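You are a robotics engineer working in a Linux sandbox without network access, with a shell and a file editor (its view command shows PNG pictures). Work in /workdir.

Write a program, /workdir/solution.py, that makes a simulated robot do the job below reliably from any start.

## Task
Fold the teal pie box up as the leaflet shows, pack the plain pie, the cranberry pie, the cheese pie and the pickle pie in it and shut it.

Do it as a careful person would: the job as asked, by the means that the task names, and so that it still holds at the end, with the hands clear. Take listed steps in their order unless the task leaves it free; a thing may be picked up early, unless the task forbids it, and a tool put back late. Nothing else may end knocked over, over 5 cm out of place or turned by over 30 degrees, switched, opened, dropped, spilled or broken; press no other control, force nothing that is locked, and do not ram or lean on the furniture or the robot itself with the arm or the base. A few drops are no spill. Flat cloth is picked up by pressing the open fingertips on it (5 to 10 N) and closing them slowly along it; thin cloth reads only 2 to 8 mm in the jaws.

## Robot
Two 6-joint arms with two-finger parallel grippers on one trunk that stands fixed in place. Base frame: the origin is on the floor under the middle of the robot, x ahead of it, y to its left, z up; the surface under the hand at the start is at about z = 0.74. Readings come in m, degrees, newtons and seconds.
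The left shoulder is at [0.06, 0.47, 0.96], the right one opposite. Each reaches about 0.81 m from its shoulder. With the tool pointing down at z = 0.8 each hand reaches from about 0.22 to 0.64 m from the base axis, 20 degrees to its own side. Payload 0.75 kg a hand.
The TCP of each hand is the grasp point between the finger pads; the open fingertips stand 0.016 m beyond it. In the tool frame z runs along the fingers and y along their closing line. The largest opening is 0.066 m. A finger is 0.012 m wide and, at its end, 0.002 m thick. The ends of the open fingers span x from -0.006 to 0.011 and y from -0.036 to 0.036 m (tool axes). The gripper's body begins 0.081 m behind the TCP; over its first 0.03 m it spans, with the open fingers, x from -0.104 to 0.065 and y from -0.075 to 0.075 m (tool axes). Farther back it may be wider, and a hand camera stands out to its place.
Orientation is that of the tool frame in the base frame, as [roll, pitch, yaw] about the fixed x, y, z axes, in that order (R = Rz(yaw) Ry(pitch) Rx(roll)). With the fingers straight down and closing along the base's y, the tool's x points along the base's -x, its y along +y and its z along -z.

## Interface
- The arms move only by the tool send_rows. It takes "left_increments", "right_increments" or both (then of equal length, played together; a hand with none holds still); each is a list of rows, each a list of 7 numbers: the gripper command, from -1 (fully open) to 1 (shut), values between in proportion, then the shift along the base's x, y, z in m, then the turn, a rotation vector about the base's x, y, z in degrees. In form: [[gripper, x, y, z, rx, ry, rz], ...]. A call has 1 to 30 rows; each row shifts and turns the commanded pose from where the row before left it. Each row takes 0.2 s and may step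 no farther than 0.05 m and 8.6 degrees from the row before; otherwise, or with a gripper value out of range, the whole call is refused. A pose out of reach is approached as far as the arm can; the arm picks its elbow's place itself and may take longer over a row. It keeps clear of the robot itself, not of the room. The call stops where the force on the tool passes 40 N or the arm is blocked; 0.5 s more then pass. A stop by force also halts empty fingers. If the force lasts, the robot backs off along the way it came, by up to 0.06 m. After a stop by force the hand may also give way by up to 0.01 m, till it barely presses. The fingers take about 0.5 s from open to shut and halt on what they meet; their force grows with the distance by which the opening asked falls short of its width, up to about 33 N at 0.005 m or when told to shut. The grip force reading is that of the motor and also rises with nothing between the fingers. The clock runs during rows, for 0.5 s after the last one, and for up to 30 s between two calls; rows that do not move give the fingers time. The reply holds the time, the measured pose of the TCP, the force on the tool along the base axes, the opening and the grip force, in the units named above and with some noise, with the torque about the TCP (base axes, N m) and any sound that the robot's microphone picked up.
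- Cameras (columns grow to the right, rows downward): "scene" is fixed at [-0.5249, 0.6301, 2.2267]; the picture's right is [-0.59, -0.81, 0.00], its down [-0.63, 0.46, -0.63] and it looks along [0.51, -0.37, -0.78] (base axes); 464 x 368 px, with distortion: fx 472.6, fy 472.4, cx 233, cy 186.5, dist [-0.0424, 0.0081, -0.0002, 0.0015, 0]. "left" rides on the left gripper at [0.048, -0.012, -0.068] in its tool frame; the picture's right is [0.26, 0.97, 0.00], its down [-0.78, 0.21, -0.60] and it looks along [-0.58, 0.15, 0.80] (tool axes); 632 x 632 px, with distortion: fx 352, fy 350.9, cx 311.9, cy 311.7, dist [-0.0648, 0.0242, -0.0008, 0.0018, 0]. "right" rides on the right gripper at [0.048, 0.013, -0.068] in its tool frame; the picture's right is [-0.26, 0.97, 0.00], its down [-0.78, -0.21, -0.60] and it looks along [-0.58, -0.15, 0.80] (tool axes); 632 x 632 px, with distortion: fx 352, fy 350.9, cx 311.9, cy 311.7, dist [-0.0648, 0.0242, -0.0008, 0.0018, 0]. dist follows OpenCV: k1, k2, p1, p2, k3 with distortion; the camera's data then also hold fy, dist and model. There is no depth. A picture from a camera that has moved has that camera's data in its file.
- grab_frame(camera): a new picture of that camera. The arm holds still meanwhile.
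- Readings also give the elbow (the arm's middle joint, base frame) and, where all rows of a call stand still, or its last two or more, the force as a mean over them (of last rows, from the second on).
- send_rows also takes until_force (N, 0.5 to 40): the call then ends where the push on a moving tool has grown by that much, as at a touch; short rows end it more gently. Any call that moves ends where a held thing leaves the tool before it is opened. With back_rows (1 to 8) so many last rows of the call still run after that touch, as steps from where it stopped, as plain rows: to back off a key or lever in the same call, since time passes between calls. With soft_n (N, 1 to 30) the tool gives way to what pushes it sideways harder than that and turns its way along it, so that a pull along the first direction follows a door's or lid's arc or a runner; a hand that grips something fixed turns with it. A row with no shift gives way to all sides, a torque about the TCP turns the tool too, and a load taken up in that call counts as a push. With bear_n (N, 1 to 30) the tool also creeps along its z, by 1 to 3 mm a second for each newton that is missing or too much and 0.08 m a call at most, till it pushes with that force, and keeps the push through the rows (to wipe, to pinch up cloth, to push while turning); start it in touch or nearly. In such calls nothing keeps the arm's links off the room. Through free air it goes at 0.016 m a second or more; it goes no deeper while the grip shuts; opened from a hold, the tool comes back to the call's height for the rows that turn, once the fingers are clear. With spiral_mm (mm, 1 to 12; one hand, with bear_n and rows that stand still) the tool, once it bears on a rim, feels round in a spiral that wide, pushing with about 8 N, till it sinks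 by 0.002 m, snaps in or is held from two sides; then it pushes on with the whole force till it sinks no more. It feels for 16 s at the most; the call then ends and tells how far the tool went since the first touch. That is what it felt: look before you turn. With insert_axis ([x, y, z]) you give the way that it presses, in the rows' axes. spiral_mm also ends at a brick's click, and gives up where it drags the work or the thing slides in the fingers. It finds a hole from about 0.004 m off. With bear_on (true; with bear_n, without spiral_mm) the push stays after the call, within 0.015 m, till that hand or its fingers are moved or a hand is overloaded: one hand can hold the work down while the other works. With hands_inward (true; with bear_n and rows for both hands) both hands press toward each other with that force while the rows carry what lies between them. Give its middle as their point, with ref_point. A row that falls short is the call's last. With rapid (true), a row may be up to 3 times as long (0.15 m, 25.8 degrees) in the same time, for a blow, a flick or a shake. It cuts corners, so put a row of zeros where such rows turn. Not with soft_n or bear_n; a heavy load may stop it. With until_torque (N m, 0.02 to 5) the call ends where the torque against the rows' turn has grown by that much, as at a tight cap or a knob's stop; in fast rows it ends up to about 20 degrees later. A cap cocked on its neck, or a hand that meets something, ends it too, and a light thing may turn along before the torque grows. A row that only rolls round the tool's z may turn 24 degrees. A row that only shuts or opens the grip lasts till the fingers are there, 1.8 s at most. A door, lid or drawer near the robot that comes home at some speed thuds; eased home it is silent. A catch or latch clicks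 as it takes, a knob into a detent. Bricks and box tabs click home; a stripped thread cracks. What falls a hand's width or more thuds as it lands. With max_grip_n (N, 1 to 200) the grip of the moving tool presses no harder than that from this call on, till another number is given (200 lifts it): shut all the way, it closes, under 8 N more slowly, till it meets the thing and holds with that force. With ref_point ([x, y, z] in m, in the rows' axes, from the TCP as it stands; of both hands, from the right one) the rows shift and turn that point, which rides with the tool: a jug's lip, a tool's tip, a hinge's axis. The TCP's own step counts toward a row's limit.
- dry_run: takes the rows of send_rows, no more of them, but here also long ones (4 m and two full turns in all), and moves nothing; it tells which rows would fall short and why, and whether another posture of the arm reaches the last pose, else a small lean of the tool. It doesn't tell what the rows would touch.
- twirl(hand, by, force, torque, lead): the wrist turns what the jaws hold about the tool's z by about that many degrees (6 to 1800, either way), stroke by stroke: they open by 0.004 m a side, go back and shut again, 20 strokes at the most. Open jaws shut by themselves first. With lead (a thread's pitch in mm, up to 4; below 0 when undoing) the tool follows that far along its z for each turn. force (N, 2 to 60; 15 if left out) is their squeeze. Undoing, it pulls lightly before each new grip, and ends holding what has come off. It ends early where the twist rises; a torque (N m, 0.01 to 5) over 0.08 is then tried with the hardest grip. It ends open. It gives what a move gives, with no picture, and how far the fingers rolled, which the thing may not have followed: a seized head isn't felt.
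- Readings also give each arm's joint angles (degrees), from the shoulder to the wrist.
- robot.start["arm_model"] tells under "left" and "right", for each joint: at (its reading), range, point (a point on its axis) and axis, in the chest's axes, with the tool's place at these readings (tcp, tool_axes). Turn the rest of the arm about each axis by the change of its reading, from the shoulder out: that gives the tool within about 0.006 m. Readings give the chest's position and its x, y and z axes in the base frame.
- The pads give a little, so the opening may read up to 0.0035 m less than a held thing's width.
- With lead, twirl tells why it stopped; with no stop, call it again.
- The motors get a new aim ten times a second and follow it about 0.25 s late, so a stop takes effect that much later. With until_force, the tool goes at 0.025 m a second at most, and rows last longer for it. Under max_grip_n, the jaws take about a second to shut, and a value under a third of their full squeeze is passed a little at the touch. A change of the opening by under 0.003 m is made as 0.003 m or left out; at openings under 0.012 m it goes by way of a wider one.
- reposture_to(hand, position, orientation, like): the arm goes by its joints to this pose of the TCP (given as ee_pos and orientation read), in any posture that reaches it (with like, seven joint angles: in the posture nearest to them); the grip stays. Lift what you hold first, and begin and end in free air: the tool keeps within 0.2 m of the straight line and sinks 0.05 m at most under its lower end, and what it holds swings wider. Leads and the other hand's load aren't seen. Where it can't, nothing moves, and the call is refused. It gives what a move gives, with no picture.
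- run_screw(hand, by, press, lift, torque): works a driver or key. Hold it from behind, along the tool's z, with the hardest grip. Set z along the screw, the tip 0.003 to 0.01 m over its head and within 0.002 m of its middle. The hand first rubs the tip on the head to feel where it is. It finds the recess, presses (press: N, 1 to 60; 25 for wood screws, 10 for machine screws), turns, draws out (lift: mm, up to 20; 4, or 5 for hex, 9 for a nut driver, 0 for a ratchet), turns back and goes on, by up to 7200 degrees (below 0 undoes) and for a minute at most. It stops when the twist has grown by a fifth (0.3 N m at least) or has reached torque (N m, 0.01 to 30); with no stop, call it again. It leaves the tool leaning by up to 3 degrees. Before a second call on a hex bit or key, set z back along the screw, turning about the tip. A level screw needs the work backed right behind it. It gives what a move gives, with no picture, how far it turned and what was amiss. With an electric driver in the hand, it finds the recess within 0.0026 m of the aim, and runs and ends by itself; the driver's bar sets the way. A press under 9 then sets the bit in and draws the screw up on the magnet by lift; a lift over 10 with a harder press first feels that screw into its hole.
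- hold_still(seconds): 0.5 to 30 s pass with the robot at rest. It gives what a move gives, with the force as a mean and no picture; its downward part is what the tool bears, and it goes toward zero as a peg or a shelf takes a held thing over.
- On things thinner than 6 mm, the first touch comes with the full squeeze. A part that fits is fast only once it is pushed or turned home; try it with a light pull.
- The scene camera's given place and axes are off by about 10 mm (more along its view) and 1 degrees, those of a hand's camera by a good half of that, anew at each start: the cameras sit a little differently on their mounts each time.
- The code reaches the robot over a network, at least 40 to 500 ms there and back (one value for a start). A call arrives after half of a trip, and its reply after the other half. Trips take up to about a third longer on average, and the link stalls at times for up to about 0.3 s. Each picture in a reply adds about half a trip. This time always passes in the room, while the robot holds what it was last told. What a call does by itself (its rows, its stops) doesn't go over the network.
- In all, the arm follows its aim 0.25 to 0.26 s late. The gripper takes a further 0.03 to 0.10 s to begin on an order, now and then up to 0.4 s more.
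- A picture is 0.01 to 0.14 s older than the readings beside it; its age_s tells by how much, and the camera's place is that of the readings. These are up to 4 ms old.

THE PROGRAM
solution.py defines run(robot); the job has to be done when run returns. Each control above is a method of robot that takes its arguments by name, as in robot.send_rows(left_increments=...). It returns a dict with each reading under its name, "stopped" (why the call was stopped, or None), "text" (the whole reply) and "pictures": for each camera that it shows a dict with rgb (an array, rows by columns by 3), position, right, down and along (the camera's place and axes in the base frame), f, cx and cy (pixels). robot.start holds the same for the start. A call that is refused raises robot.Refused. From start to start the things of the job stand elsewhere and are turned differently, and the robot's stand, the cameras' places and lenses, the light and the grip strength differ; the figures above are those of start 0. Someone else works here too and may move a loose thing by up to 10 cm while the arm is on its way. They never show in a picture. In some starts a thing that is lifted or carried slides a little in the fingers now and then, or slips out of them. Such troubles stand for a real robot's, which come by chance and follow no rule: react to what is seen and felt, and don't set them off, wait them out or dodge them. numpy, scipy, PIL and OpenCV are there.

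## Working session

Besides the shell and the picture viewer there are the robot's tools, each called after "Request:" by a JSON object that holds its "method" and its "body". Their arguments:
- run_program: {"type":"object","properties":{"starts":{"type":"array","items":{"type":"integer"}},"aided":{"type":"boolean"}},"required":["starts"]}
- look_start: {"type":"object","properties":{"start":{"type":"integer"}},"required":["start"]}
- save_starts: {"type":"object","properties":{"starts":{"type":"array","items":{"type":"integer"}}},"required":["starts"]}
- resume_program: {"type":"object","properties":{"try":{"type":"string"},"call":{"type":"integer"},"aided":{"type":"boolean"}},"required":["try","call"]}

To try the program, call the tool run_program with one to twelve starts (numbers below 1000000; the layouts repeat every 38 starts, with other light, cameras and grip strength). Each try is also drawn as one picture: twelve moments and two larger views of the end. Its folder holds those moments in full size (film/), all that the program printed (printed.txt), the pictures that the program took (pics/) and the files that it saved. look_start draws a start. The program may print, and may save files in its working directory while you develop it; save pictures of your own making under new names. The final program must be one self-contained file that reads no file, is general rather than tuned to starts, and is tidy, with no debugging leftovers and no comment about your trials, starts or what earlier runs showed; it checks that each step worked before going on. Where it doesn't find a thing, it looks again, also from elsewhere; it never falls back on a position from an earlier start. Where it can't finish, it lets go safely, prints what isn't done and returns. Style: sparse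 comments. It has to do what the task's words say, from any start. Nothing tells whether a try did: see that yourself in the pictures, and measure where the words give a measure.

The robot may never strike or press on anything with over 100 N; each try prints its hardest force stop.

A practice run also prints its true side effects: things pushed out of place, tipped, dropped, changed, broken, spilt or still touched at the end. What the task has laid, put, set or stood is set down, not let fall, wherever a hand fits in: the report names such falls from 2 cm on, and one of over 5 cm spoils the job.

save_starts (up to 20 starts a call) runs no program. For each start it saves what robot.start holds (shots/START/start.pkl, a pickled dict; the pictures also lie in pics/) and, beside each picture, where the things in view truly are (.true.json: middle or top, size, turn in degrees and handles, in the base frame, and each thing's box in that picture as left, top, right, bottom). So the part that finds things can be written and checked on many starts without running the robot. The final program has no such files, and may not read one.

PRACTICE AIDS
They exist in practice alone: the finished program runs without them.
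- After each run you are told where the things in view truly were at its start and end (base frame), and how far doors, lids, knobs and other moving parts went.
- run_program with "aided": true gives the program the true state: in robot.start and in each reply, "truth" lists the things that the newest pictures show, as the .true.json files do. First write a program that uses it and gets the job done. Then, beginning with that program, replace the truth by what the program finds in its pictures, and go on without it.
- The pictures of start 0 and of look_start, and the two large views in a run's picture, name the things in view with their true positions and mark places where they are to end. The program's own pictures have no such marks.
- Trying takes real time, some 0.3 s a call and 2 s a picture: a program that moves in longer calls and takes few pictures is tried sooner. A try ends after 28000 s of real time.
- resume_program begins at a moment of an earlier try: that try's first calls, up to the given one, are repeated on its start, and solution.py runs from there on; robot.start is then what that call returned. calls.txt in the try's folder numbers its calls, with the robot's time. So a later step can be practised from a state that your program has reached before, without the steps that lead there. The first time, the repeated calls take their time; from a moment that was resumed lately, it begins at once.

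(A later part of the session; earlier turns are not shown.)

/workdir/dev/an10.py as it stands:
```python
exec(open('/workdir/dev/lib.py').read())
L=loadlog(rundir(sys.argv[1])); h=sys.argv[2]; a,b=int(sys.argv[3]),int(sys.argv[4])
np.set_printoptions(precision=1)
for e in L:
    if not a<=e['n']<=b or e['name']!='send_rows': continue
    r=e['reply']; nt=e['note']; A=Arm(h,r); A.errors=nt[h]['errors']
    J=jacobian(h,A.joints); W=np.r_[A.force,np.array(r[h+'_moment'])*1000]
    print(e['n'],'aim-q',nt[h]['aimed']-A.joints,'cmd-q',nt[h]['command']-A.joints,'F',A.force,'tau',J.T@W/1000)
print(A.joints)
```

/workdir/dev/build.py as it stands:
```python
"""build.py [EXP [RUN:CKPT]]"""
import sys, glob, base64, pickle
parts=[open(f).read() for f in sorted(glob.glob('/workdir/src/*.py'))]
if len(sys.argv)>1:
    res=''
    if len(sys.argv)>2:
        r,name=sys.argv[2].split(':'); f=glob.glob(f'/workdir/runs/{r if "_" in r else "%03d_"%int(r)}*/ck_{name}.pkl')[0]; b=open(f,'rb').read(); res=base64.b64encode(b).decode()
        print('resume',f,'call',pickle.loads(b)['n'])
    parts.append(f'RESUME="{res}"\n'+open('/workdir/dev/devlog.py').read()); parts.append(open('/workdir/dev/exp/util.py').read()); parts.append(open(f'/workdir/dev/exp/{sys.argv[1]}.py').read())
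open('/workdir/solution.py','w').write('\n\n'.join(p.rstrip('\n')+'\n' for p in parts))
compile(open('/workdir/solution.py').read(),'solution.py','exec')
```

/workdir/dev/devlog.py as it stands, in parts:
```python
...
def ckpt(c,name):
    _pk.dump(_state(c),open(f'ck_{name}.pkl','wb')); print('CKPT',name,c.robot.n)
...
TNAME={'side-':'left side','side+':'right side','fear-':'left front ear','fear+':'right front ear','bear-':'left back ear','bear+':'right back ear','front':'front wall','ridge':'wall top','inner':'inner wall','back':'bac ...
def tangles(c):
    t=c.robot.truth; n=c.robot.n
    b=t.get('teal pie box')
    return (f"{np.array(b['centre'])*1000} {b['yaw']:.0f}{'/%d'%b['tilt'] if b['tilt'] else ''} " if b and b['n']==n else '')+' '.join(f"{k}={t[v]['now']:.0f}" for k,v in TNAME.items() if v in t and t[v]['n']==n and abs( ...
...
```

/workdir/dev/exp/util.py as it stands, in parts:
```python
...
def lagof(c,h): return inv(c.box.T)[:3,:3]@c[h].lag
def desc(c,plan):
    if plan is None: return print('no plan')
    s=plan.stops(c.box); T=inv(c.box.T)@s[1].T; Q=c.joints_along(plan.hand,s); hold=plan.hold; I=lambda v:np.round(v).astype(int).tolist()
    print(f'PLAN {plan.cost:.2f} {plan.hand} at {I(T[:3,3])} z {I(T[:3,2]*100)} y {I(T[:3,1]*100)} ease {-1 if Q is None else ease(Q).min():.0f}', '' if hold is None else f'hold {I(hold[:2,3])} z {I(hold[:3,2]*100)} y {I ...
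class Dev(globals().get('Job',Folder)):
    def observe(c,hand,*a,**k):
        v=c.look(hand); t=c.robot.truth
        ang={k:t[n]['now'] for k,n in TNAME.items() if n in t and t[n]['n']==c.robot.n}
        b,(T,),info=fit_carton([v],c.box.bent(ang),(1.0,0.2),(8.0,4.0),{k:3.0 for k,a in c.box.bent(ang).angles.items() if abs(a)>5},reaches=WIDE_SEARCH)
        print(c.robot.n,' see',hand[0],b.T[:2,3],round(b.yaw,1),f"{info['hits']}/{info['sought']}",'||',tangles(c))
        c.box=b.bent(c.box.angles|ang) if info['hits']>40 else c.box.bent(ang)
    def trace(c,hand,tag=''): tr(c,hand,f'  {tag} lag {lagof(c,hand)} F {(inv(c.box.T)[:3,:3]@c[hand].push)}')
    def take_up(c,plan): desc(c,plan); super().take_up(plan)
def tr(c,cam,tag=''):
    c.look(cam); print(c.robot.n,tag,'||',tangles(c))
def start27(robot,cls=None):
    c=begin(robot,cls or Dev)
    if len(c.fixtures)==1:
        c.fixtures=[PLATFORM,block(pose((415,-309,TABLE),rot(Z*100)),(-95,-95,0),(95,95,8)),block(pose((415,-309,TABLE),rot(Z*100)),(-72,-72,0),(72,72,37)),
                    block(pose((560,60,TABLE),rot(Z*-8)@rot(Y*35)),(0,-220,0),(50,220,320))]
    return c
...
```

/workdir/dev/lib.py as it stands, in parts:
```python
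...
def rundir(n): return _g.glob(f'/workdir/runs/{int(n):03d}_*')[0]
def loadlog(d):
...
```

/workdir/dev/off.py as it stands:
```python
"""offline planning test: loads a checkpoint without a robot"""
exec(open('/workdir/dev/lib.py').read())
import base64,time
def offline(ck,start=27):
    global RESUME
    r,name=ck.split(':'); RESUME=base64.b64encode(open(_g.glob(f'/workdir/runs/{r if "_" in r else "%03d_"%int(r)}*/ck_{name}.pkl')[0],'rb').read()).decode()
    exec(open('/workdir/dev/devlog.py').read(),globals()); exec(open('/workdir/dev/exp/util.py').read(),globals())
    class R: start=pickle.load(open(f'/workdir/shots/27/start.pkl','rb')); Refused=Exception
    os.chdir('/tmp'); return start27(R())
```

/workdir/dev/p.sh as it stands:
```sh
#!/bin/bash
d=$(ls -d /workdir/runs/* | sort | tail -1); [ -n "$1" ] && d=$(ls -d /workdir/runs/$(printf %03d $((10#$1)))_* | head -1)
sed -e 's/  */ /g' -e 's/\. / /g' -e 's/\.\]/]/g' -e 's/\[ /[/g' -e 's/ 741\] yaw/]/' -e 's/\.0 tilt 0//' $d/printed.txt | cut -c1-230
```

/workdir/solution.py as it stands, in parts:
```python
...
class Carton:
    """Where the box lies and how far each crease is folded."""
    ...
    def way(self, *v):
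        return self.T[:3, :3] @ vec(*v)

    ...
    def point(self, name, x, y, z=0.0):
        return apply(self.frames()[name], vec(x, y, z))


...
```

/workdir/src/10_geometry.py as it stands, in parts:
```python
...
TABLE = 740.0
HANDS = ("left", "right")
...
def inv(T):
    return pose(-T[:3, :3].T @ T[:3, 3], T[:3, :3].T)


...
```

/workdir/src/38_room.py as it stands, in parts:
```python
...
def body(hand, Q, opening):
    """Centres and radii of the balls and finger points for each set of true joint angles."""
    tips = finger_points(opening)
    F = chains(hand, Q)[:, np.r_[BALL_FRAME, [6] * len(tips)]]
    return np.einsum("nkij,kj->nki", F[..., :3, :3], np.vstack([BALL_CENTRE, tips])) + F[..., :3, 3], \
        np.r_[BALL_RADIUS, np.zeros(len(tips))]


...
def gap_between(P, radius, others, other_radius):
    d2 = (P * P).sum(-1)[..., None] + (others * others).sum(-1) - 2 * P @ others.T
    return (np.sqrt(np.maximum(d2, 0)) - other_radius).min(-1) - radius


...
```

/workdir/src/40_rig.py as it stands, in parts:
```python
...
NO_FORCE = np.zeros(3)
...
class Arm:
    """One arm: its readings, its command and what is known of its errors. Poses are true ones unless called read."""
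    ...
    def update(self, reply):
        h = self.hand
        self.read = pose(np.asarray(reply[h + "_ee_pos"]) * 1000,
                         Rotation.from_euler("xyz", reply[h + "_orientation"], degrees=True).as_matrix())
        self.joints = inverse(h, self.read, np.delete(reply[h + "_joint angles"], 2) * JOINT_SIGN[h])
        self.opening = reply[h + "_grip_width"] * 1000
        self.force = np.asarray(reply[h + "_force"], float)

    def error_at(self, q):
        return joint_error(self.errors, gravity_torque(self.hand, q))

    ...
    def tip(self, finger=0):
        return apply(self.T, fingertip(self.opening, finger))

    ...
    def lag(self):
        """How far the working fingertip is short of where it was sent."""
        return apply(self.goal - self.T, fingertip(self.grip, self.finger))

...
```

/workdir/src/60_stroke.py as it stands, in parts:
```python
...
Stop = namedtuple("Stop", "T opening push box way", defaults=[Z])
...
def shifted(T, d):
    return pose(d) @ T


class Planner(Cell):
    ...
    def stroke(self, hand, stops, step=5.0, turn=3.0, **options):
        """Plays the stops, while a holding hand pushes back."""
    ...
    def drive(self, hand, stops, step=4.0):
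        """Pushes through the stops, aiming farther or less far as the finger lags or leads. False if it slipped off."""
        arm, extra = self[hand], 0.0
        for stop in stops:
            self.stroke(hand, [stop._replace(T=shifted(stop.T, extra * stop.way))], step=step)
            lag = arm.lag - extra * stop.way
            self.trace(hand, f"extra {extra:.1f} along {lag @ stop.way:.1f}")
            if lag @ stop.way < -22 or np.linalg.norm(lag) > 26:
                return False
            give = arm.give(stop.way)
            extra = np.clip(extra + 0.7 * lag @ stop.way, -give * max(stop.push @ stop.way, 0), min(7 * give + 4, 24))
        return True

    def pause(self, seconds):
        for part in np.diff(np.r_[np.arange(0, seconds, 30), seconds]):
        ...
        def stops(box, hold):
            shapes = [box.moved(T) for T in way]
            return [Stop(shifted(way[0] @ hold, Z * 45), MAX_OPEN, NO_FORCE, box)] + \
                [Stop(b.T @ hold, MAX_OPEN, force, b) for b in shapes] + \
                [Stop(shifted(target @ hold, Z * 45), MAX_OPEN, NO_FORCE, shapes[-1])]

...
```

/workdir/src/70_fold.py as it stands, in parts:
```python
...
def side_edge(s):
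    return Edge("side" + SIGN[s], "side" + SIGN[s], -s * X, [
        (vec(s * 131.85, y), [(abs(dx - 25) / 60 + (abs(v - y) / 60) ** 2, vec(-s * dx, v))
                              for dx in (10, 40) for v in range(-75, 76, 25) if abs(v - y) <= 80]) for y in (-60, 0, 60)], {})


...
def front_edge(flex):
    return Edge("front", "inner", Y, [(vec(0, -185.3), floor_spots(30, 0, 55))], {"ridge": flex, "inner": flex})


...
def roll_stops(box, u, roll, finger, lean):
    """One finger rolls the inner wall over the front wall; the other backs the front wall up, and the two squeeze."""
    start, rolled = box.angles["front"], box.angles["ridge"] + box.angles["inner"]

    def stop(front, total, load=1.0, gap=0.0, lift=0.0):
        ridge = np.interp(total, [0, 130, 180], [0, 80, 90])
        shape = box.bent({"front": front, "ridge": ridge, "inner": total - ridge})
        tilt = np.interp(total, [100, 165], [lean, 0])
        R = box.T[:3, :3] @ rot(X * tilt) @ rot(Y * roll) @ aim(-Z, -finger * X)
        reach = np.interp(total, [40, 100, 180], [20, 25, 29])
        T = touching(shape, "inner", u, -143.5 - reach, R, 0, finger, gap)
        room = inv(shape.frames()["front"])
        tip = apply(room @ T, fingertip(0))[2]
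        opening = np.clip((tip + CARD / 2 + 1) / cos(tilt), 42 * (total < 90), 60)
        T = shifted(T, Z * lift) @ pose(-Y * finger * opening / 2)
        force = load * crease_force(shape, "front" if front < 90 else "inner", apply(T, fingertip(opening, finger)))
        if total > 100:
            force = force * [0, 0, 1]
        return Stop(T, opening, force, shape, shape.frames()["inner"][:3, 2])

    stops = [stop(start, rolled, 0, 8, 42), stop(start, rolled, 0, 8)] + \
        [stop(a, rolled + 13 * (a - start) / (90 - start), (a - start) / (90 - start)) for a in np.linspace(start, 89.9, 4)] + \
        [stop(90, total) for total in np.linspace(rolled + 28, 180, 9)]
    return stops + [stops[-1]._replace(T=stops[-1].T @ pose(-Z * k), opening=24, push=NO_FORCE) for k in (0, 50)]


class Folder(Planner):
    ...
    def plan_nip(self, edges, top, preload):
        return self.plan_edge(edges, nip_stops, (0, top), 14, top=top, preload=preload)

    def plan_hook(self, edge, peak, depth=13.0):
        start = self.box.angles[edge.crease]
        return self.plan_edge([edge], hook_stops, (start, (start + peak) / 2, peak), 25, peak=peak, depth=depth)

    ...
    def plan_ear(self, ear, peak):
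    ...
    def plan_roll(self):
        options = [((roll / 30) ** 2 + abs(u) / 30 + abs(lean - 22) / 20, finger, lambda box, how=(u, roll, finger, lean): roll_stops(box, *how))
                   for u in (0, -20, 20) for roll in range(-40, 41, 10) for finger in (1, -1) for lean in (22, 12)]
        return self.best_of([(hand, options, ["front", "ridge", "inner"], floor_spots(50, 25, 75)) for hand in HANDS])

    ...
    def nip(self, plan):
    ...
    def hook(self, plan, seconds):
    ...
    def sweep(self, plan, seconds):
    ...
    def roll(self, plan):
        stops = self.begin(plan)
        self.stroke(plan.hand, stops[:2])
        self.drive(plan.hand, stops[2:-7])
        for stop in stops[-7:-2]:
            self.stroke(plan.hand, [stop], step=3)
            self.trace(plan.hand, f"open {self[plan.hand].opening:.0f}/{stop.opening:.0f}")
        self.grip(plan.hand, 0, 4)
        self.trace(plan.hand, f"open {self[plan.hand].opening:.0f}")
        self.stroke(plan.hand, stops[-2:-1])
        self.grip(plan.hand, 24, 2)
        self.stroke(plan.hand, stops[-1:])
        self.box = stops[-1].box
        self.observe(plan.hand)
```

View /workdir/view/m.png

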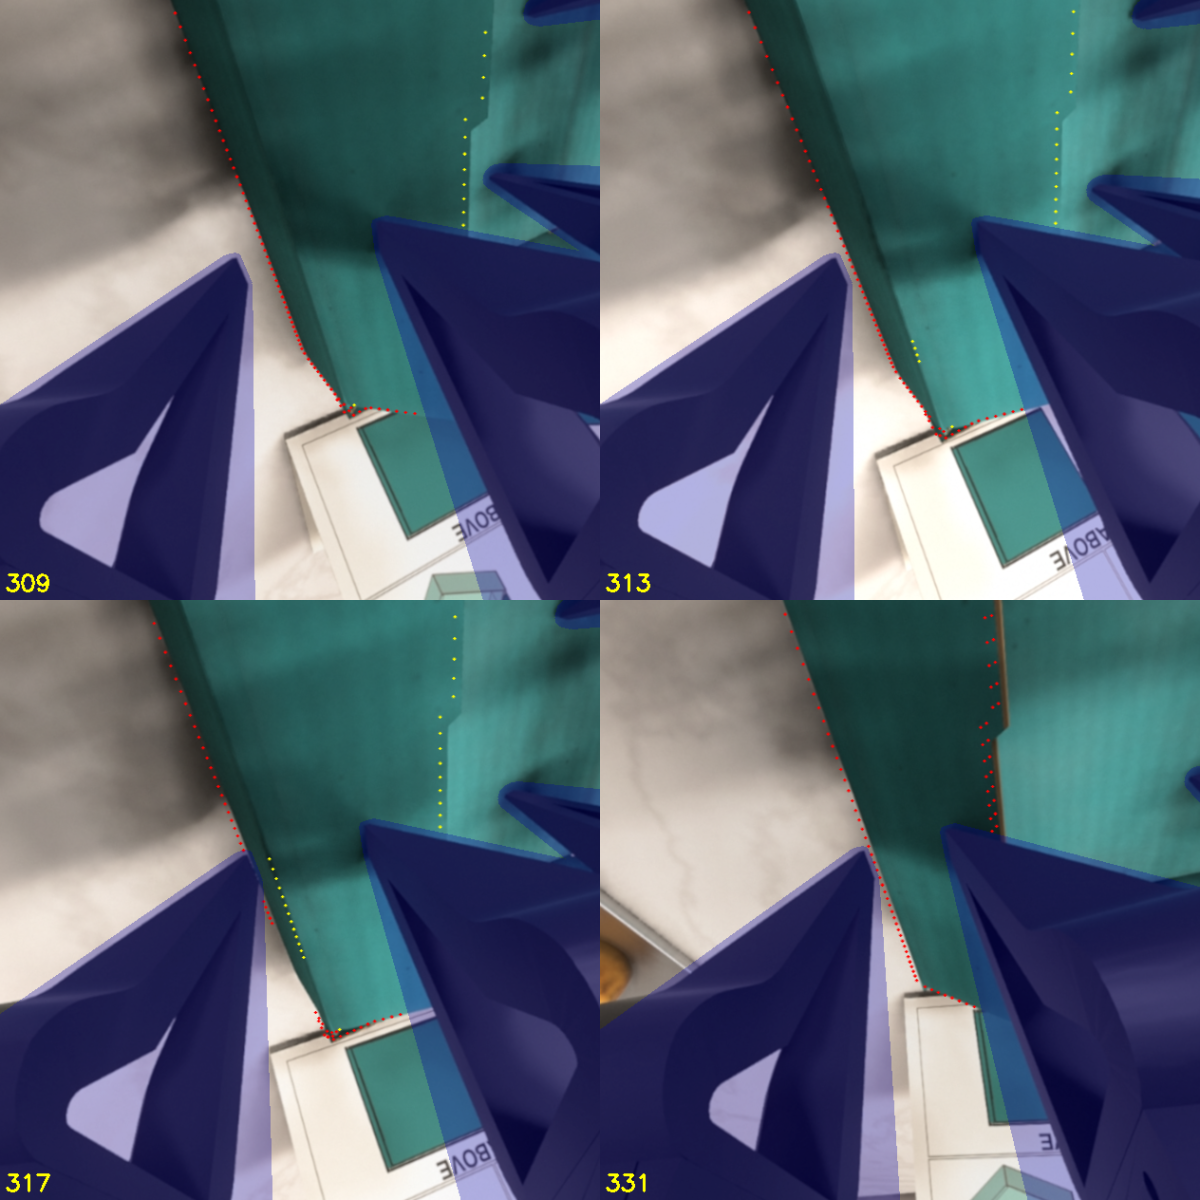

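```bash
cd /workdir && dev/p.sh 32 | cut -c1-170 | grep -v PLAN | tail -32
```

```text
114 later || [360 61 741] -9 side-=1 side+=59
CKPT p0 114
119 see r [358.3 61.7] -9.0 149/157 || [360 61 741] -9 side-=1 side+=59
128 aim 120 Fn 4.5 lag n 0.6 [-0.7 0.8 -0.2] give 4.9 || [359 61 741] -9 side-=1 side+=120
130 see r [355.2 62.5] -9.5 101/117 || [359 61 741] -9 side-=1 side+=65
132 later || [359 61 741] -9 side-=1 side+=65
CKPT p1 132
134 see r [357.9 62.6] -8.9 103/105 || [359 61 741] -9 side-=1 side+=65
137 aim 65 Fn 0.4 lag n 0.1 [-0.1 -0.2 0.1] give 4.8 || [359 61 741] -9 side-=1 side+=67
139 aim 71 Fn 1.4 lag n 1.0 [-0.9 -0.5 0.3] give 5.1 || [359 61 741] -9 side-=1 side+=71
141 aim 83 Fn 3.2 lag n -1.3 [1.3 -0.7 -0.1] give 5.5 || [359 61 741] -9 side-=1 side+=87
143 aim 94 Fn 4.7 lag n -4.3 [4.3 -0.6 0.6] give 5.6 || [359 61 741] -9 side-=1 side+=106
145 aim 106 Fn 5.3 lag n -4.2 [4.3 -0.7 0.2] give 5.5 || [359 61 741] -9 side-=1 side+=116
147 aim 117 Fn 4.7 lag n -1.7 [2.4 -0.4 -0.8] give 5.0 || [359 61 741] -9 side-=1 side+=122
149 aim 129 Fn 4.4 lag n 0.9 [0 -0.6 -1.4] give 4.4 || [359 61 741] -9 side-=1 side+=129
151 aim 140 Fn 4.6 lag n 4.2 [-2.2 -0.1 -3.7] give 3.6 || [359 61 741] -9 side-=1 side+=134
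153 see r [348.3 64.1] -8.9 104/112 || [359 61 741] -9 side-=1 side+=75
155 later || [359 61 741] -9 side-=1 side+=75
CKPT p2 155
166 see l [348.9 71.4] -9.4 117/133 || [359 61 741] -9 side-=1 side+=75
Traceback (most recent call last):
 File "solution.py", line 1348, in run
 c.stroke(h,stops[1:2]); drive(c,h,stops[2:-4],e,i==2)
 ~~~~~^^^^^^^^^^^^^^^^^^^^^^^^
 File "solution.py", line 1340, in drive
 if np.linalg.norm(lag)>16: raise Trouble('slipped')
 ^^^^^^^^^^^^^^^^^^^^^^^^
<run_path>.Trouble: slipped
```

```bash
cd /workdir && python3 - <<'E'
p='src/70_fold.py'; s=open(p).read()
s=s.replace('''        ridge = np.interp(total, [0, 130, 180], [0, 80, 90])
''','''        ridge = np.interp(total, [0, rolled, max(rolled + 40, 115), 180], [0, box.angles["ridge"], 70, 90])
''')
s=s.replace("[40, 100, 180], [20, 25, 29])","[40, 90, 180], [27, 34, 33])")
s=s.replace('''        self.drive(plan.hand, stops[2:-7])
        for stop in stops[-7:-2]:
            self.stroke(plan.hand, [stop], step=3)
            self.trace(plan.hand, f"open {self[plan.hand].opening:.0f}/{stop.opening:.0f}")
''','''        for stop in stops[2:-2]:
            self.stroke(plan.hand, [stop], step=3)
            if stop.box.angles["front"] == 90: self.trace(plan.hand, f"T {stop.box.angles['ridge']+stop.box.angles['inner']:.0f} open {self[plan.hand].opening:.0f}/{stop.opening:.0f}")
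            if self[plan.hand].lag[2] < -14:
                self.stroke(plan.hand, [Stop(shifted(self[plan.hand].T, self.box.way(0, -y, z)), 42, NO_FORCE, None) for y, z in ((0, 0), (10, 25), (30, 55))])
                self.observe(plan.hand)
                return False
''')
s=s.rstrip('\n')+"\n        return True\n"
open(p,'w').write(s)
E
cat > dev/exp/e2.py <<'E'
def run(robot):
    c=start27(robot)
    for i in range(3):
        if c.roll(c.plan_roll()): break
    ckpt(c,'roll'); print(c.heard)
E
python3 dev/build.py e2 35:hook
```

```text
resume /workdir/runs/035_start27/ck_hook.pkl call 293
```

Request:
{"method": "resume_program", "body": {"try": "035_start27", "call": 293, "aided": true}}

```text
start 27: the program crashed; ended at 754 s after 17 calls; force stops 1, the hardest at 40 N; side effects: pie box is still touched; pie box inner is still touched; picture: runs/036_start27/film.png
truly, at the start (base frame, m): teal pie box middle [0.365, 0.06, 0.741], turned -12.0 degrees; plain pie middle [0.466, -0.345, 0.76], turned 100.0 degrees; teal pie box inside top [0.366, 0.062, 0.743], turned -12.0 degrees; cranberry pie middle [0.45, -0.258, 0.76], turned 140.0 degrees; cheese pie middle [0.379, -0.36, 0.76], turned -180.0 degrees; pickle pie middle [0.363, -0.274, 0.76], turned -140.0 degrees; teal pie box left front ear middle [0.235, -0.032, 0.741], turned to -0.0 degrees (shut 90.0, open 0.0); teal pie box left side middle [0.258, 0.082, 0.741], turned to 0.0 degrees (shut 90.0, open 0.0); teal pie box front wall middle [0.342, -0.052, 0.741], turned to -0.0 degrees (shut 90.0, open 0.0); teal pie box wall top middle [0.337, -0.077, 0.741], turned to 0.0 degrees (shut 90.0, open 0.0); teal pie box inner wall middle [0.332, -0.102, 0.741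], turned to 0.0 degrees (shut 90.0, open 0.0); pie tray middle [0.415, -0.309, 0.744], turned 100.0 degrees; teal pie box right front ear middle [0.449, -0.076, 0.741], turned to -0.0 degrees (shut 90.0, open 0.0); teal pie box left back ear middle [0.281, 0.194, 0.741], turned to 0.0 degrees (shut 90.0, open 0.0); teal pie box right side middle [0.472, 0.039, 0.741], turned to 0.0 degrees (shut 90.0, open 0.0); teal pie box back wall middle [0.388, 0.172, 0.741], turned to -0.0 degrees (shut 90.0, open 0.0)
truly, at the end (base frame, m): teal pie box middle [0.402, 0.055, 0.741], turned -2.0 degrees; plain pie middle [0.466, -0.345, 0.76], turned 100.0 degrees; teal pie box inside top [0.402, 0.057, 0.743], turned -2.0 degrees; cranberry pie middle [0.45, -0.258, 0.76], turned 140.0 degrees; cheese pie middle [0.379, -0.36, 0.76], turned -180.0 degrees; pickle pie middle [0.363, -0.274, 0.76], turned -140.0 degrees; teal pie box wall top middle [0.4, -0.027, 0.788], turned to 56.8 degrees (shut 90.0, open 0.0); teal pie box inner wall middle [0.4, -0.002, 0.794], turned to 12.6 degrees (shut 90.0, open 0.0); teal pie box front wall middle [0.4, -0.033, 0.764], turned to 97.5 degrees (shut 90.0, open 0.0); teal pie box back wall middle [0.405, 0.17, 0.742], turned to 0.1 degrees (shut 90.0, open 0.0); teal pie box right front ear middle [0.472, -0.016, 0.769], turned to 130.0 degrees (shut 90.0, open 0.0); teal pie box left front ear middle [0.33, -0.013, 0.769], turned to 128.3 degrees (shut 90.0, open 0.0); teal pie box left side middle [0.31, 0.058, 0.763], turned to 75.7 degrees (shut 90.0, open 0.0); teal pie box left back ear middle [0.312, 0.171, 0.763], turned to -1.2 degrees (shut 90.0, open 0.0); teal pie box right side middle [0.495, 0.053, 0.763], turned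 to 74.6 degrees (shut 90.0, open 0.0); teal pie box right back ear middle [0.498, 0.167, 0.763], turned to -0.2 degrees (shut 90.0, open 0.0)
truly, parts that move: teal pie box left front ear turns from 90 (shut) to 0 (open) degrees: -0 at the start, -0 to 154 on the way, 128.3 at the end; teal pie box left side turns from 90 (shut) to 0 (open) degrees: 0 at the start, 0 to 90.8 on the way, 75.7 at the end; teal pie box front wall turns from 90 (shut) to 0 (open) degrees: -0 at the start, -0 to 97.7 on the way, 97.5 at the end; teal pie box wall top turns from 90 (shut) to 0 (open) degrees: 0 at the start, 0 to 56.8 on the way, 56.8 at the end; teal pie box inner wall turns from 90 (shut) to 0 (open) degrees: 0 at the start, -1.3 to 14.2 on the way, 12.6 at the end; teal pie box right front ear turns from 90 (shut) to 0 (open) degrees: -0 at the start, -0.3 to 142.2 on the way, 130 at the end; teal pie box left back ear turns from 90 (shut) to 0 (open) degrees: 0 at the start, -1.2 to 0 on the way, -1.2 at the end; teal pie box right side turns from 90 (shut) to 0 (open) degrees: 0 at the start, 0 to 75 on the way, 74.6 at the end
PLAN 0.46 right at [3, -176, 67] z [0, 37, -93] y [0, 93, 37] ease 15 hold [1, 55] z [-10, -39, -91] y [-97, 24]
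298  see r [399.7  55.9] -1.4 94/129 || [402.  55. 741.] -2 side-=77 side+=70 fear-=88 fear+=81 bear-=-1 front=47 ridge=22 inner=2
305   T 51 open 41/42 lag [ 1.2 -1.8  0.3] F [-0.   4.8 -5.2] || [402.  55. 741.] -2 side-=77 side+=70 fear-=107 fear+=107 bear-=-1 front=94 ridge=37 inner=6
307   T 67 open 41/42 lag [ 1.4 -2.   1. ] F [-0.   2.8 -5.9] || [402.  55. 741.] -2 side-=75 side+=73 fear-=123 fear+=117 bear-=-1 front=96 ridge=48 inner=10
309   T 83 open 44/44 lag [ 1.3 -0.  -1.8] F [ 0.  1. -6.] || [402.  55. 741.] -2 side-=75 side+=75 fear-=126 fear+=130 bear-=-1 front=98 ridge=54 inner=13
Traceback (most recent call last):
  File "solution.py", line 1583, in run
    if c.roll(c.plan_roll()): break
       ~~~~~~^^^^^^^^^^^^^^^
  File "solution.py", line 1496, in roll
    self.stroke(plan.hand, [stop], step=3)
    ~~~~~~~~~~~^^^^^^^^^^^^^^^^^^^^^^^^^^^
  File "solution.py", line 1167, in stroke
    self.play(tracks, **options)
    ~~~~~~~~~^^^^^^^^^^^^^^^^^^^
  File "solution.py", line 771, in play
    self.take(self.robot.send_rows(**rows, **options))
    ~~~~~~~~~^^^^^^^^^^^^^^^^^^^^^^^^^^^^^^^^^^^^^^^^^
  File "solution.py", line 759, in take
    raise Trouble(f"the move was stopped: {reply['stopped']}")
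<run_path>.Trouble: the move was stopped: stopped in row 4 (left hand): the force on the tool passed its limit at 40 N (the readings are from after the stop); the commanded pose is now the measured one
```

```bash
cd /workdir && python3 - <<'E'
exec(open('/workdir/dev/lib.py').read())
np.set_printoptions(precision=0)
for run in (33,34,35,36):
    out=[]
    for e in loadlog(rundir(run)):
        r=e['reply']
        if e['name']=='send_rows':
            out.append(f"{e['n']}:{np.linalg.norm(r['left_force']):.0f}/{np.linalg.norm(r['right_force']):.0f}")
    print(run,' '.join(out))
L=loadlog(rundir(36))
for e in L[-9:]:
    if e['name']=='send_rows': print(e['n'],np.array(e['reply']['left_force']),np.array(e['reply']['right_force']))
print(L[-1]['reply']['text'])
E
python3 dev/an10.py 36 left 294 310
```

```text
33 157:3/2 158:6/1 159:2/2 160:8/1 161:4/4 162:17/3 163:22/0 164:4/1 166:2/0 167:2/5 168:1/25 170:8/26 171:13/24 172:13/27 173:12/28 175:11/28 177:12/26 179:12/26 181:13/22 183:9/18
34 185:1/7 186:8/1 187:6/1 188:2/5 189:2/2 190:2/8 191:3/2 192:27/2 194:24/19 195:20/12 197:25/9 199:23/14 201:22/13 203:21/14 205:24/20 207:28/12 209:17/4 211:3/1 212:2/5 213:6/1 214:7/0 216:4/1 217:7/2 219:10/1 221:9/1 224:7/1 225:5/2 226:7/1
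35 228:6/1 229:2/4 230:24/2 232:23/9 233:23/9 236:22/3 238:22/10 240:20/9 241:24/11 244:23/4 246:2/2 247:5/3 248:4/2 249:7/2 250:1/8 251:23/1 253:23/4 254:21/8 255:21/15 256:21/10 258:21/10 260:20/6 262:21/9 264:23/7 266:25/8 268:23/7 270:24/5 271:22/7 273:20/4 275:20/6 277:21/6 279:22/6 281:22/9 283:21/9 285:22/9 287:21/9 289:22/9 292:24/7 294:4/3 295:7/3 296:3/8 297:24/3 299:22/2 300:22/6 302:23/7 304:24/8 306:25/8 308:21/7 310:20/8 312:23/12 314:21/26 316:23/36 318:22/39 320:23/36 322:23/33 324:23/18 326:23/17 328:22/17 329:23/16 330:25/3
36 294:3/3 295:7/1 296:2/7 297:26/0 299:26/3 300:25/6 301:24/7 302:22/8 303:22/9 304:23/8 306:22/9 308:22/16 310:6/8
302 [ 0. -0. 22.] [-5. -6.  0.]
303 [ 3. -0. 22.] [-4. -8.  2.]
304 [-1.  3. 23.] [-1. -7.  3.]
306 [ 1. -0. 22.] [-4. -7.  5.]
308 [ 1. -3. 21.] [-7. -9. 11.]
310 [-3.  1.  5.] [-4. -6.  4.]
clock: 753.7
left_ee_pos: [0.4065, 0.11, 0.7639]
left_orientation: [178.8, -26.4, -100.1]
left_force: [-3.3, 1.4, 4.6]
left_moment: [0.04, -0.14, -0.02]
left_grip_width: 0.0658
left_finger_force: 0.2
left_joint angles: [36.7, 40.4, 0.0, 93.2, 38.0, 41.6, 88.4]
left_elbow: [0.2521, 0.3271, 1.1499]
right_ee_pos: [0.3994, -0.023, 0.8022]
right_orientation: [158.5, 0.2, -179.4]
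right_force: [-4.3, -5.8, 3.5]
right_moment: [0.25, 0.0, 0.02]
right_grip_width: 0.0461
right_finger_force: 0.1
right_joint angles: [47.7, 42.6, 0.0, 78.0, 20.5, 45.1, 34.3]
right_elbow: [0.226, -0.2872, 1.141]
left joints allow a turn about the tool's z of: [260.0, -80.0]
right joints allow a turn about the tool's z of: [140.0, -210.0]
chest position: [-0.0002, 0.0, 0.96]
chest axes: [[1.0, 0.0001, 0.0002], [-0.0001, 1.0, 0.0001], [-0.0002, -0.0001, 1.0]]
stops so far: 1, the hardest at 40 N
stopped in row 4 (left hand): the force on the tool passed its limit at 40 N (the readings are from after the stop); the commanded pose is now the measured one
294 aim-q [ 0.   0.2 -0.6 -0.   0.1 -0. ] cmd-q [ 0.1 -1.8 -1.5  0.1  0.3 -0.2] F [ 0.6  0.5 -2.9] tau [ 0.5  1.3  0.7  0.2 -0.1 -0. ]
295 aim-q [ 0.2  0.  -0.2 -0.2  0.1  0.4] cmd-q [ 0.3 -1.9 -0.2 -0.5 -0.1  0.6] F [ 5.5 -4.3 -2.4] tau [ 0.4  0.2 -1.8 -0.2 -1.1  0. ]
296 aim-q [ 0.2  0.  -0.2 -0.1 -0.1  0.2] cmd-q [ 0.2 -1.1 -0.7 -0.2 -0.1  0.2] F [ 0.8 -0.7 -1.3] tau [ 0.1  0.4 -0.1  0.1 -0.3  0. ]
297 aim-q [ 0.2  0.4 -0.6  0.   0.1 -0.1] cmd-q [ 0.2  1.7  0.6  1.8 -0.2  0.1] F [ 2.  -2.6 25.9] tau [ -0.3 -13.1  -7.4  -1.9   0.1  -0.1]
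299 aim-q [ 0.2  0.4 -0.7  0.1  0.2 -0.1] cmd-q [ 0.2  1.8  0.5  1.8 -0.   0. ] F [ 2.5 -2.9 26. ] tau [ -0.3 -13.1  -7.6  -1.9   0.2  -0. ]
300 aim-q [ 0.3  0.5 -0.7 -0.3  0.2  0.2] cmd-q [ 0.3  1.8  0.5  1.5 -0.   0.4] F [ 0.8 -1.9 24.5] tau [ -0.4 -12.3  -6.8  -1.8   0.1  -0.1]
301 aim-q [ 0.3  0.5 -0.6 -0.4  0.2  0.4] cmd-q [ 0.1  1.8  0.5  1.2 -0.   0.6] F [-0.7 -1.  24.2] tau [ -0.5 -11.8  -6.   -1.7   0.4  -0.1]
302 aim-q [ 0.3  0.4 -0.6 -0.5  0.1  0.4] cmd-q [-0.2  1.7  0.5  1.  -0.2  0.6] F [ 0.5 -0.4 22.1] tau [  0.1 -10.9  -5.8  -1.5   0.2  -0.1]
303 aim-q [ 0.3  0.5 -0.6 -0.3  0.2  0.3] cmd-q [-0.4  1.7  0.3  1.  -0.1  0.5] F [ 2.8 -0.2 22.2] tau [  0.8 -11.2  -6.3  -1.3  -0.2  -0. ]
304 aim-q [ 0.4  0.5 -0.6 -0.4  0.2  0.5] cmd-q [-0.8  1.6  0.1  0.5 -0.1  0.7] F [-1.1  3.3 23. ] tau [  0.7 -10.7  -4.6  -1.    0.6  -0. ]
306 aim-q [ 0.3  0.5 -0.7 -0.3  0.2  0.3] cmd-q [-0.2  1.7  0.3  1.  -0.1  0.5] F [ 1.1 -0.5 22. ] tau [  0.2 -11.   -5.9  -1.3   0.   -0. ]
308 aim-q [ 0.3  0.5 -0.7 -0.3  0.2  0.3] cmd-q [ 0.2  1.8  0.4  1.3 -0.1  0.4] F [ 0.6 -2.6 21.4] tau [ -0.7 -10.8  -6.1  -1.7   0.1  -0.1]
310 aim-q [ 0.3  0.6 -0.7 -0.6  0.1  0.7] cmd-q [ 0.6  1.9  0.5  1.2 -0.1  0.8] F [-3.3  1.4  4.6] tau [-0.7 -1.7  0.1 -0.1  0.6  0.1]
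[-36.7  40.4  93.2 -37.9  41.5 -88.6]
```

```bash
cd /workdir && ls runs/036_start27/film runs/036_start27/pics | head -40; python3 - <<'E'
exec(open('/workdir/dev/lib.py').read())
np.set_printoptions(precision=1)
L=loadlog(rundir(36))
for e in L[-9:]:
    if e['name']=='send_rows':
        r=e['reply']; A={h:Arm(h,r) for h in HANDS}
        for h in HANDS: A[h].errors=e['note'][h]['errors']
        B={h:body(h,A[h].joints+A[h].error_at(A[h].joints),A[h].opening) for h in HANDS}
        g=gap_between(B['left'][0],B['left'][1],B['right'][0][0],B['right'][1])
        print(e['n'],A['right'].tip(1),A['right'].tip(-1),A['left'].tip(0),'gap',g.min(),g.argmin())
print(np.array(L[-1]['kw']['left_increments'])*[1,1000,1000,1000,1,1,1]); print(np.array(L[-1]['kw']['right_increments'])*[1,1000,1000,1000,1,1,1])
E
```

```text
runs/036_start27/film:
00_592s.png
01_592s.png
02_625s.png
03_625s.png
04_660s.png
05_660s.png
06_695s.png
07_695s.png
08_732s.png
09_732s.png
10_754s.png
11_754s.png

runs/036_start27/pics:
346_right.json
346_right.png
352_right.json
352_right.png
359_right.json
359_right.png
361_right.json
361_right.png
363_right.json
363_right.png
302 [397.2 -40.2 818.6] [396.3 -78.2 803.2] [396.6 101.8 745.5] gap 117.96464289315101 31
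303 [397.7 -18.  816.1] [396.6 -55.8 800.7] [396.6 101.7 745.5] gap 96.0728494169892 31
304 [396.9  -9.5 811. ] [395.7 -47.4 795.6] [396.5 101.8 745.5] gap 87.62924218451815 31
306 [396.9  -1.4 803.3] [396.  -39.5 787.9] [396.6 101.8 745.5] gap 79.70424197890503 31
308 [397.1   2.5 797.6] [396.3 -38.1 781.3] [396.7 101.9 745.4] gap 75.93657957160012 31
310 [397.5   4.2 796.6] [397.6 -38.5 779.2] [396.6 102.2 746. ] gap 74.0720720258763 31
[[-1.   0.2  0.9 -0.4  0.1  0.   0. ]
 [-1.   0.2  0.9 -0.4  0.1  0.   0. ]
 [-1.   0.4  0.7 -0.2  0.   0.   0. ]
 [-1.   0.4  0.7 -0.1  0.   0.   0.1]]
[[-0.4  0.7 -0.7 -2.9  0.1  0.1  0. ]
 [-0.4  1.3 -1.1 -2.9 -0.1  0.  -0.1]
 [-0.4  1.4 -1.  -2.8 -0.  -0.  -0.1]
 [-0.4  1.3 -1.1 -2.9 -0.1  0.  -0.1]]
```

View /workdir/runs/036_start27/film.png

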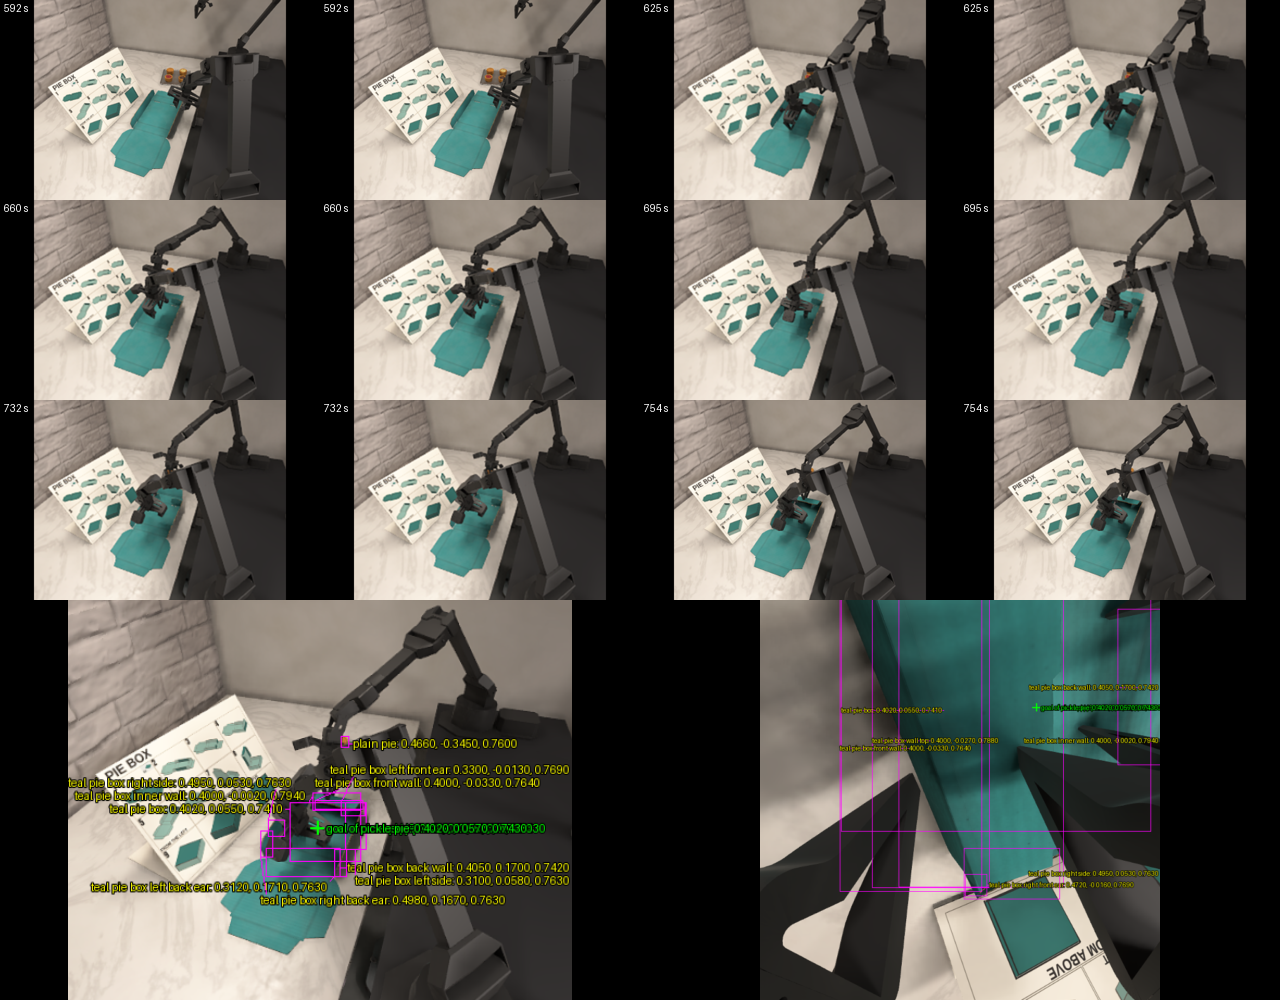

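```bash
cd /workdir && cat > /tmp/t1.py <<'E'
exec(open('/workdir/dev/off.py').read())
c=offline('34:pinch')
def T(f):
    t=time.time(); p=f(); desc(c,p); print('   t',round(time.time()-t,1)); return p
B=c.box
for x,y,yaw in ((402,54,-2),(380,54,0),(360,54,0),(380,100,0),(420,54,0)):
    c.box=Carton(x,y,yaw,B.angles); print(x,y,yaw)
    T(lambda:c.plan_hook(side_edge(1),155)); T(lambda:c.plan_hook(side_edge(-1),155))
E
python3 /tmp/t1.py
```

```text
402 54 -2
PLAN 2.06 left at [90, 5, 55] z [-27, -61, -74] y [89, 13, -43] ease 7 hold [-11, -30] z [9, 40, -91] y [97, -22]
   t 4.9
PLAN 1.16 left at [-91, -63, 57] z [45, -12, -88] y [88, -6, 46] ease 25 hold [12, -83] z [-17, 56, -81] y [96, 29]
   t 5.7
380 54 0
PLAN 1.70 left at [89, 8, 53] z [-33, -47, -82] y [-90, -10, 41] ease 10 hold [-14, -27] z [35, 20, -91] y [50, -87]
   t 3.9
PLAN 1.52 right at [-88, -57, 55] z [33, 13, -93] y [-93, -10, -35] ease 26 hold [12, -17] z [-15, -57, -81] y [-97, 26]
   t 7.2
360 54 0
PLAN 1.63 left at [90, 65, 55] z [-39, -25, -88] y [-90, -9, 43] ease 15 hold [-14, 21] z [29, 29, -91] y [71, -71]
   t 4.8
PLAN 1.98 right at [-86, -59, 53] z [24, 0, -97] y [-97, 10, -24] ease 25 hold [12, -19] z [-19, -72, -67] y [97, -26]
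   t 7.6
380 100 0
PLAN 1.80 left at [90, 65, 55] z [-39, -25, -88] y [-90, -9, 43] ease 16 hold [-12, 17] z [15, 57, -81] y [97, -26]
   t 4.7
PLAN 1.56 right at [-88, -57, 55] z [33, 13, -93] y [-93, -10, -35] ease 20 hold [12, -17] z [-15, -57, -81] y [-97, 26]
   t 6.0
420 54 0
PLAN 2.15 left at [87, 9, 50] z [-20, -54, -82] y [-95, -10, 30] ease 9 hold [-11, -30] z [11, 39, -91] y [97, -26]
   t 3.2
PLAN 1.38 right at [-90, 1, 56] z [39, 25, -88] y [-90, -9, -43] ease 20 hold [12, 33] z [-15, -57, -81] y [-97, 26]
   t 5.8
```

```bash
cd /workdir && python3 - <<'E'
p='src/70_fold.py'; s=open(p).read()
s=s.replace("if self[plan.hand].lag[2] < -14:","if self[plan.hand].lag[2] < -7:")
s=s.replace("np.linspace(rolled + 28, 180, 9)","np.linspace(rolled + 28, 180, 13)")
s=s.replace("[40, 90, 180], [27, 34, 33])","[40, 90, 180], [27, 32, 32])")
open(p,'w').write(s)
p='dev/exp/util.py'; s=open(p).read()
s=s.replace("""    def trace(c,hand,tag=''): tr(c,hand,f'  {tag} lag {lagof(c,hand)} F {(inv(c.box.T)[:3,:3]@c[hand].push)}')""",
"""    verbose=True
    def trace(c,hand,tag=''):
        if c.verbose: tr(c,hand,f'  {tag} lag {lagof(c,hand)} F {np.linalg.norm(c[hand].force):.0f}')""")
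open(p,'w').write(s)
p='dev/devlog.py'; s=open(p).read()
a=s.index("def tangles(c):"); b=s.index("FING={}")
s=s[:a]+'''_LAST={}
def tangles(c):
    """only what changed"""
    t=c.robot.truth; n=c.robot.n
    b=t.get('teal pie box'); now={k:round(t[v]['now']) for k,v in TNAME.items() if v in t and t[v]['n']==n}
    if b and b['n']==n: now['box']=f"{b['centre'][0]*1000:.0f},{b['centre'][1]*1000:.0f},{b['yaw']:.0f}{'/%d'%b['tilt'] if b['tilt'] else ''}"
    out=' '.join(f'{k}={v}' for k,v in now.items() if _LAST.get(k,0)!=v); _LAST.update(now); return out
'''+s[b:]
open(p,'w').write(s)
E
cat > dev/exp/e2.py <<'E'
def run(robot):
    c=start27(robot)
    for s in (1,-1):
        c.hook(c.plan_hook(side_edge(s),155),10)
    ckpt(c,'sides'); c.verbose=False
    for ear in ('fear-','fear+'):
        c.sweep(c.plan_ear(ear,128),3)
        if c.box.angles[ear]<55: return
    ckpt(c,'ears')
    c.nip(c.plan_nip([front_edge(26)],20,7)); ckpt(c,'nip')
    if c.box.point('inner',0,-185.3)[2]<TABLE+7: return
    c.hook(c.plan_hook(front_edge(7),90),3); ckpt(c,'hook')
    if c.box.angles['front']<30: return
    c.verbose=True
    c.roll(c.plan_roll()); ckpt(c,'roll'); print(c.heard)
E
python3 dev/build.py e2 34:pinch
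```

```text
resume /workdir/runs/034_start27/ck_pinch.pkl call 227
```

Request:
{"method": "resume_program", "body": {"try": "034_start27", "call": 227, "aided": true}}

```text
start 27: the program ran to its end; ended at 749 s after 70 calls; force stops 0; side effects: pie box is still touched; picture: runs/037_start27/film.png
truly, at the start (base frame, m): teal pie box middle [0.365, 0.06, 0.741], turned -12.0 degrees; plain pie middle [0.466, -0.345, 0.76], turned 100.0 degrees; teal pie box inside top [0.366, 0.062, 0.743], turned -12.0 degrees; cranberry pie middle [0.45, -0.258, 0.76], turned 140.0 degrees; cheese pie middle [0.379, -0.36, 0.76], turned -180.0 degrees; pickle pie middle [0.363, -0.274, 0.76], turned -140.0 degrees; teal pie box left front ear middle [0.235, -0.032, 0.741], turned to -0.0 degrees (shut 90.0, open 0.0); teal pie box left side middle [0.258, 0.082, 0.741], turned to 0.0 degrees (shut 90.0, open 0.0); teal pie box front wall middle [0.342, -0.052, 0.741], turned to -0.0 degrees (shut 90.0, open 0.0); teal pie box wall top middle [0.337, -0.077, 0.741], turned to 0.0 degrees (shut 90.0, open 0.0); teal pie box inner wall middle [0.332, -0.102, 0.741], turned to 0.0 degrees (shut 90.0, open 0.0); pie tray middle [0.415, -0.309, 0.744], turned 100.0 degrees; teal pie box right front ear middle [0.449, -0.076, 0.741], turned to -0.0 degrees (shut 90.0, open 0.0); teal pie box left back ear middle [0.281, 0.194, 0.741], turned to 0.0 degrees (shut 90.0, open 0.0); teal pie box right side middle [0.472, 0.039, 0.741], turned to 0.0 degrees (shut 90.0, open 0.0); teal pie box back wall middle [0.388, 0.172, 0.741], turned to -0.0 degrees (shut 90.0, open 0.0)
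truly, at the end (base frame, m): teal pie box middle [0.419, 0.065, 0.741], turned 3.0 degrees; plain pie middle [0.466, -0.345, 0.76], turned 100.0 degrees; cranberry pie middle [0.45, -0.258, 0.76], turned 140.0 degrees; teal pie box back wall middle [0.412, 0.179, 0.741], turned to 0.0 degrees (shut 90.0, open 0.0); teal pie box left front ear middle [0.344, -0.057, 0.764], turned to 4.5 degrees (shut 90.0, open 0.0); teal pie box right back ear middle [0.507, 0.183, 0.764], turned to -18.3 degrees (shut 90.0, open 0.0); teal pie box left back ear middle [0.312, 0.166, 0.765], turned to -40.8 degrees (shut 90.0, open 0.0); teal pie box front wall middle [0.426, -0.049, 0.741], turned to -0.0 degrees (shut 90.0, open 0.0); teal pie box wall top middle [0.427, -0.075, 0.742], turned to 0.0 degrees (shut 90.0, open 0.0); teal pie box inner wall middle [0.429, -0.1, 0.742], turned to 0.5 degrees (shut 90.0, open 0.0); teal pie box left side middle [0.335, 0.06, 0.764], turned to 95.0 degrees (shut 90.0, open 0.0); teal pie box right side middle [0.506, 0.07, 0.764], turned to 88.5 degrees (shut 90.0, open 0.0); teal pie box lid middle [0.406, 0.288, 0.742], turned to -0.0 degrees (shut 90.0, open 0.0); teal pie box left lid wing middle [0.306, 0.285, 0.742], turned to 0.1 degrees (shut 90.0, open 0.0); teal pie box right lid wing middle [0.505, 0.297, 0.742], turned to 0.0 degrees (shut 90.0, open 0.0); teal pie box right front ear middle [0.522, -0.044, 0.764], turned to -18.3 degrees (shut 90.0, open 0.0)
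truly, parts that move: teal pie box left front ear turns from 90 (shut) to 0 (open) degrees: -0 at the start, -72.7 to 18.9 on the way, 4.5 at the end; teal pie box left side turns from 90 (shut) to 0 (open) degrees: 0 at the start, 0 to 158.9 on the way, 95 at the end; teal pie box front wall turns from 90 (shut) to 0 (open) degrees: -0 at the start, -9.1 to 0.4 on the way, -0 at the end; teal pie box wall top turns from 90 (shut) to 0 (open) degrees: 0 at the start, 0 to 2.6 on the way, 0 at the end; teal pie box inner wall turns from 90 (shut) to 0 (open) degrees: 0 at the start, 0 to 4.6 on the way, 0.5 at the end; teal pie box right front ear turns from 90 (shut) to 0 (open) degrees: -0 at the start, -38.6 to -0 on the way, -18.3 at the end; teal pie box left back ear turns from 90 (shut) to 0 (open) degrees: 0 at the start, -72.6 to 0 on the way, -40.8 at the end; teal pie box right side turns from 90 (shut) to 0 (open) degrees: 0 at the start, 0 to 149.1 on the way, 88.5 at the end
PLAN 2.04 left at [90, 5, 55] z [-28, -61, -74] y [89, 12, -43] ease 7 hold [-11, -30] z [10, 40, -91] y [97, -24]
231  see l [401.2  53.6] -1.6 82/95 || side-=76 side+=74 fear-=7 bear-=-1 inner=1 box=402,54,-2
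234   extra 0.0 along -0.9 lag [ 0.5  2.1 -1.2] F 14 || side+=78
236   extra -0.6 along -1.0 lag [ 1.3  1.8 -1.2] F 14 || side+=83
238   extra -1.3 along -0.9 lag [ 2.1  2.3 -0.6] F 14 || side+=90 box=402,54,-1
240   extra -1.9 along -1.8 lag [3.7 2.  0.6] F 12 || side+=107
242   extra -3.2 along -5.3 lag [ 9.3  8.3 -1.5] F 11 || side+=126
244   extra -6.9 along -2.6 lag [10.8  8.8  0.3] F 13 || side+=134
246   extra -8.7 along 5.4 lag [ 6.8  7.6 -2.3] F 15 || side+=135 fear+=-1 bear+=-1
248   extra -4.9 along 12.2 lag [ 0.1  7.2 -8.8] F 16 || side+=138 fear+=-6 bear+=-6
250   extra 3.7 along 9.1 lag [ -2.7   6.9 -13.4] F 15 || side+=143 fear+=-18 bear+=-18
253  see l [400.6  55. ] -1.2 121/163 || side+=89
PLAN 1.50 right at [-90, 55, 56] z [42, 39, -82] y [-90, 8, -43] ease 15 hold [12, 83] z [-14, -57, -81] y [-97, 24]
261  see r [402.5  55.5] -0.8 203/229 || box=401,53,-1
264   extra 0.0 along 0.2 lag [ 0.2  1.4 -0.1] F 10 || side-=78
266   extra 0.1 along -1.0 lag [-0.9  0.3  0.1] F 8 || side-=85
268   extra -0.5 along -0.9 lag [-1.5  0.5  0.6] F 9 || side-=93
270   extra -1.2 along -1.6 lag [-2.7  1.   0.8] F 9 || side-=107 front=-1
272   extra -2.3 along -0.2 lag [-2.1  1.3  1.6] F 9 || side-=119 front=-3 back=1 box=401,53,-1/1
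274   extra -2.4 along 0.2 lag [-0.9  1.8  2.7] F 8 || side-=132 fear-=0 front=0 back=0 box=401,53,-1
276   extra -2.3 along 3.6 lag [2.8 1.5 0.8] F 19 || side-=138 fear-=-6 bear-=-6
278   extra 0.2 along 6.5 lag [ 6.3 -1.1 -4.1] F 30 || side-=146 fear-=-25 bear-=-24 box=401,54,-1
280   extra 4.8 along 4.0 lag [ 7.2 -0.9 -6. ] F 29 || side-=150 fear-=-41 bear-=-41
283  see r [402.9  57.6] -1.0 178/207 || side-=95
CKPT sides 283
PLAN 0.65 right at [-127, -98, 42] z [-6, 10, -99] y [99, -9, -7] ease 17 hold [-3, 90] z [0, 0, -100] y [2, -100]
292  see r [401.6  56.4] -1.0 78/81 || box=402,54,-1
297  see r [401.3  65.4] 2.3 11/38 || side+=88 fear-=4 inner=0 box=419,65,3
```

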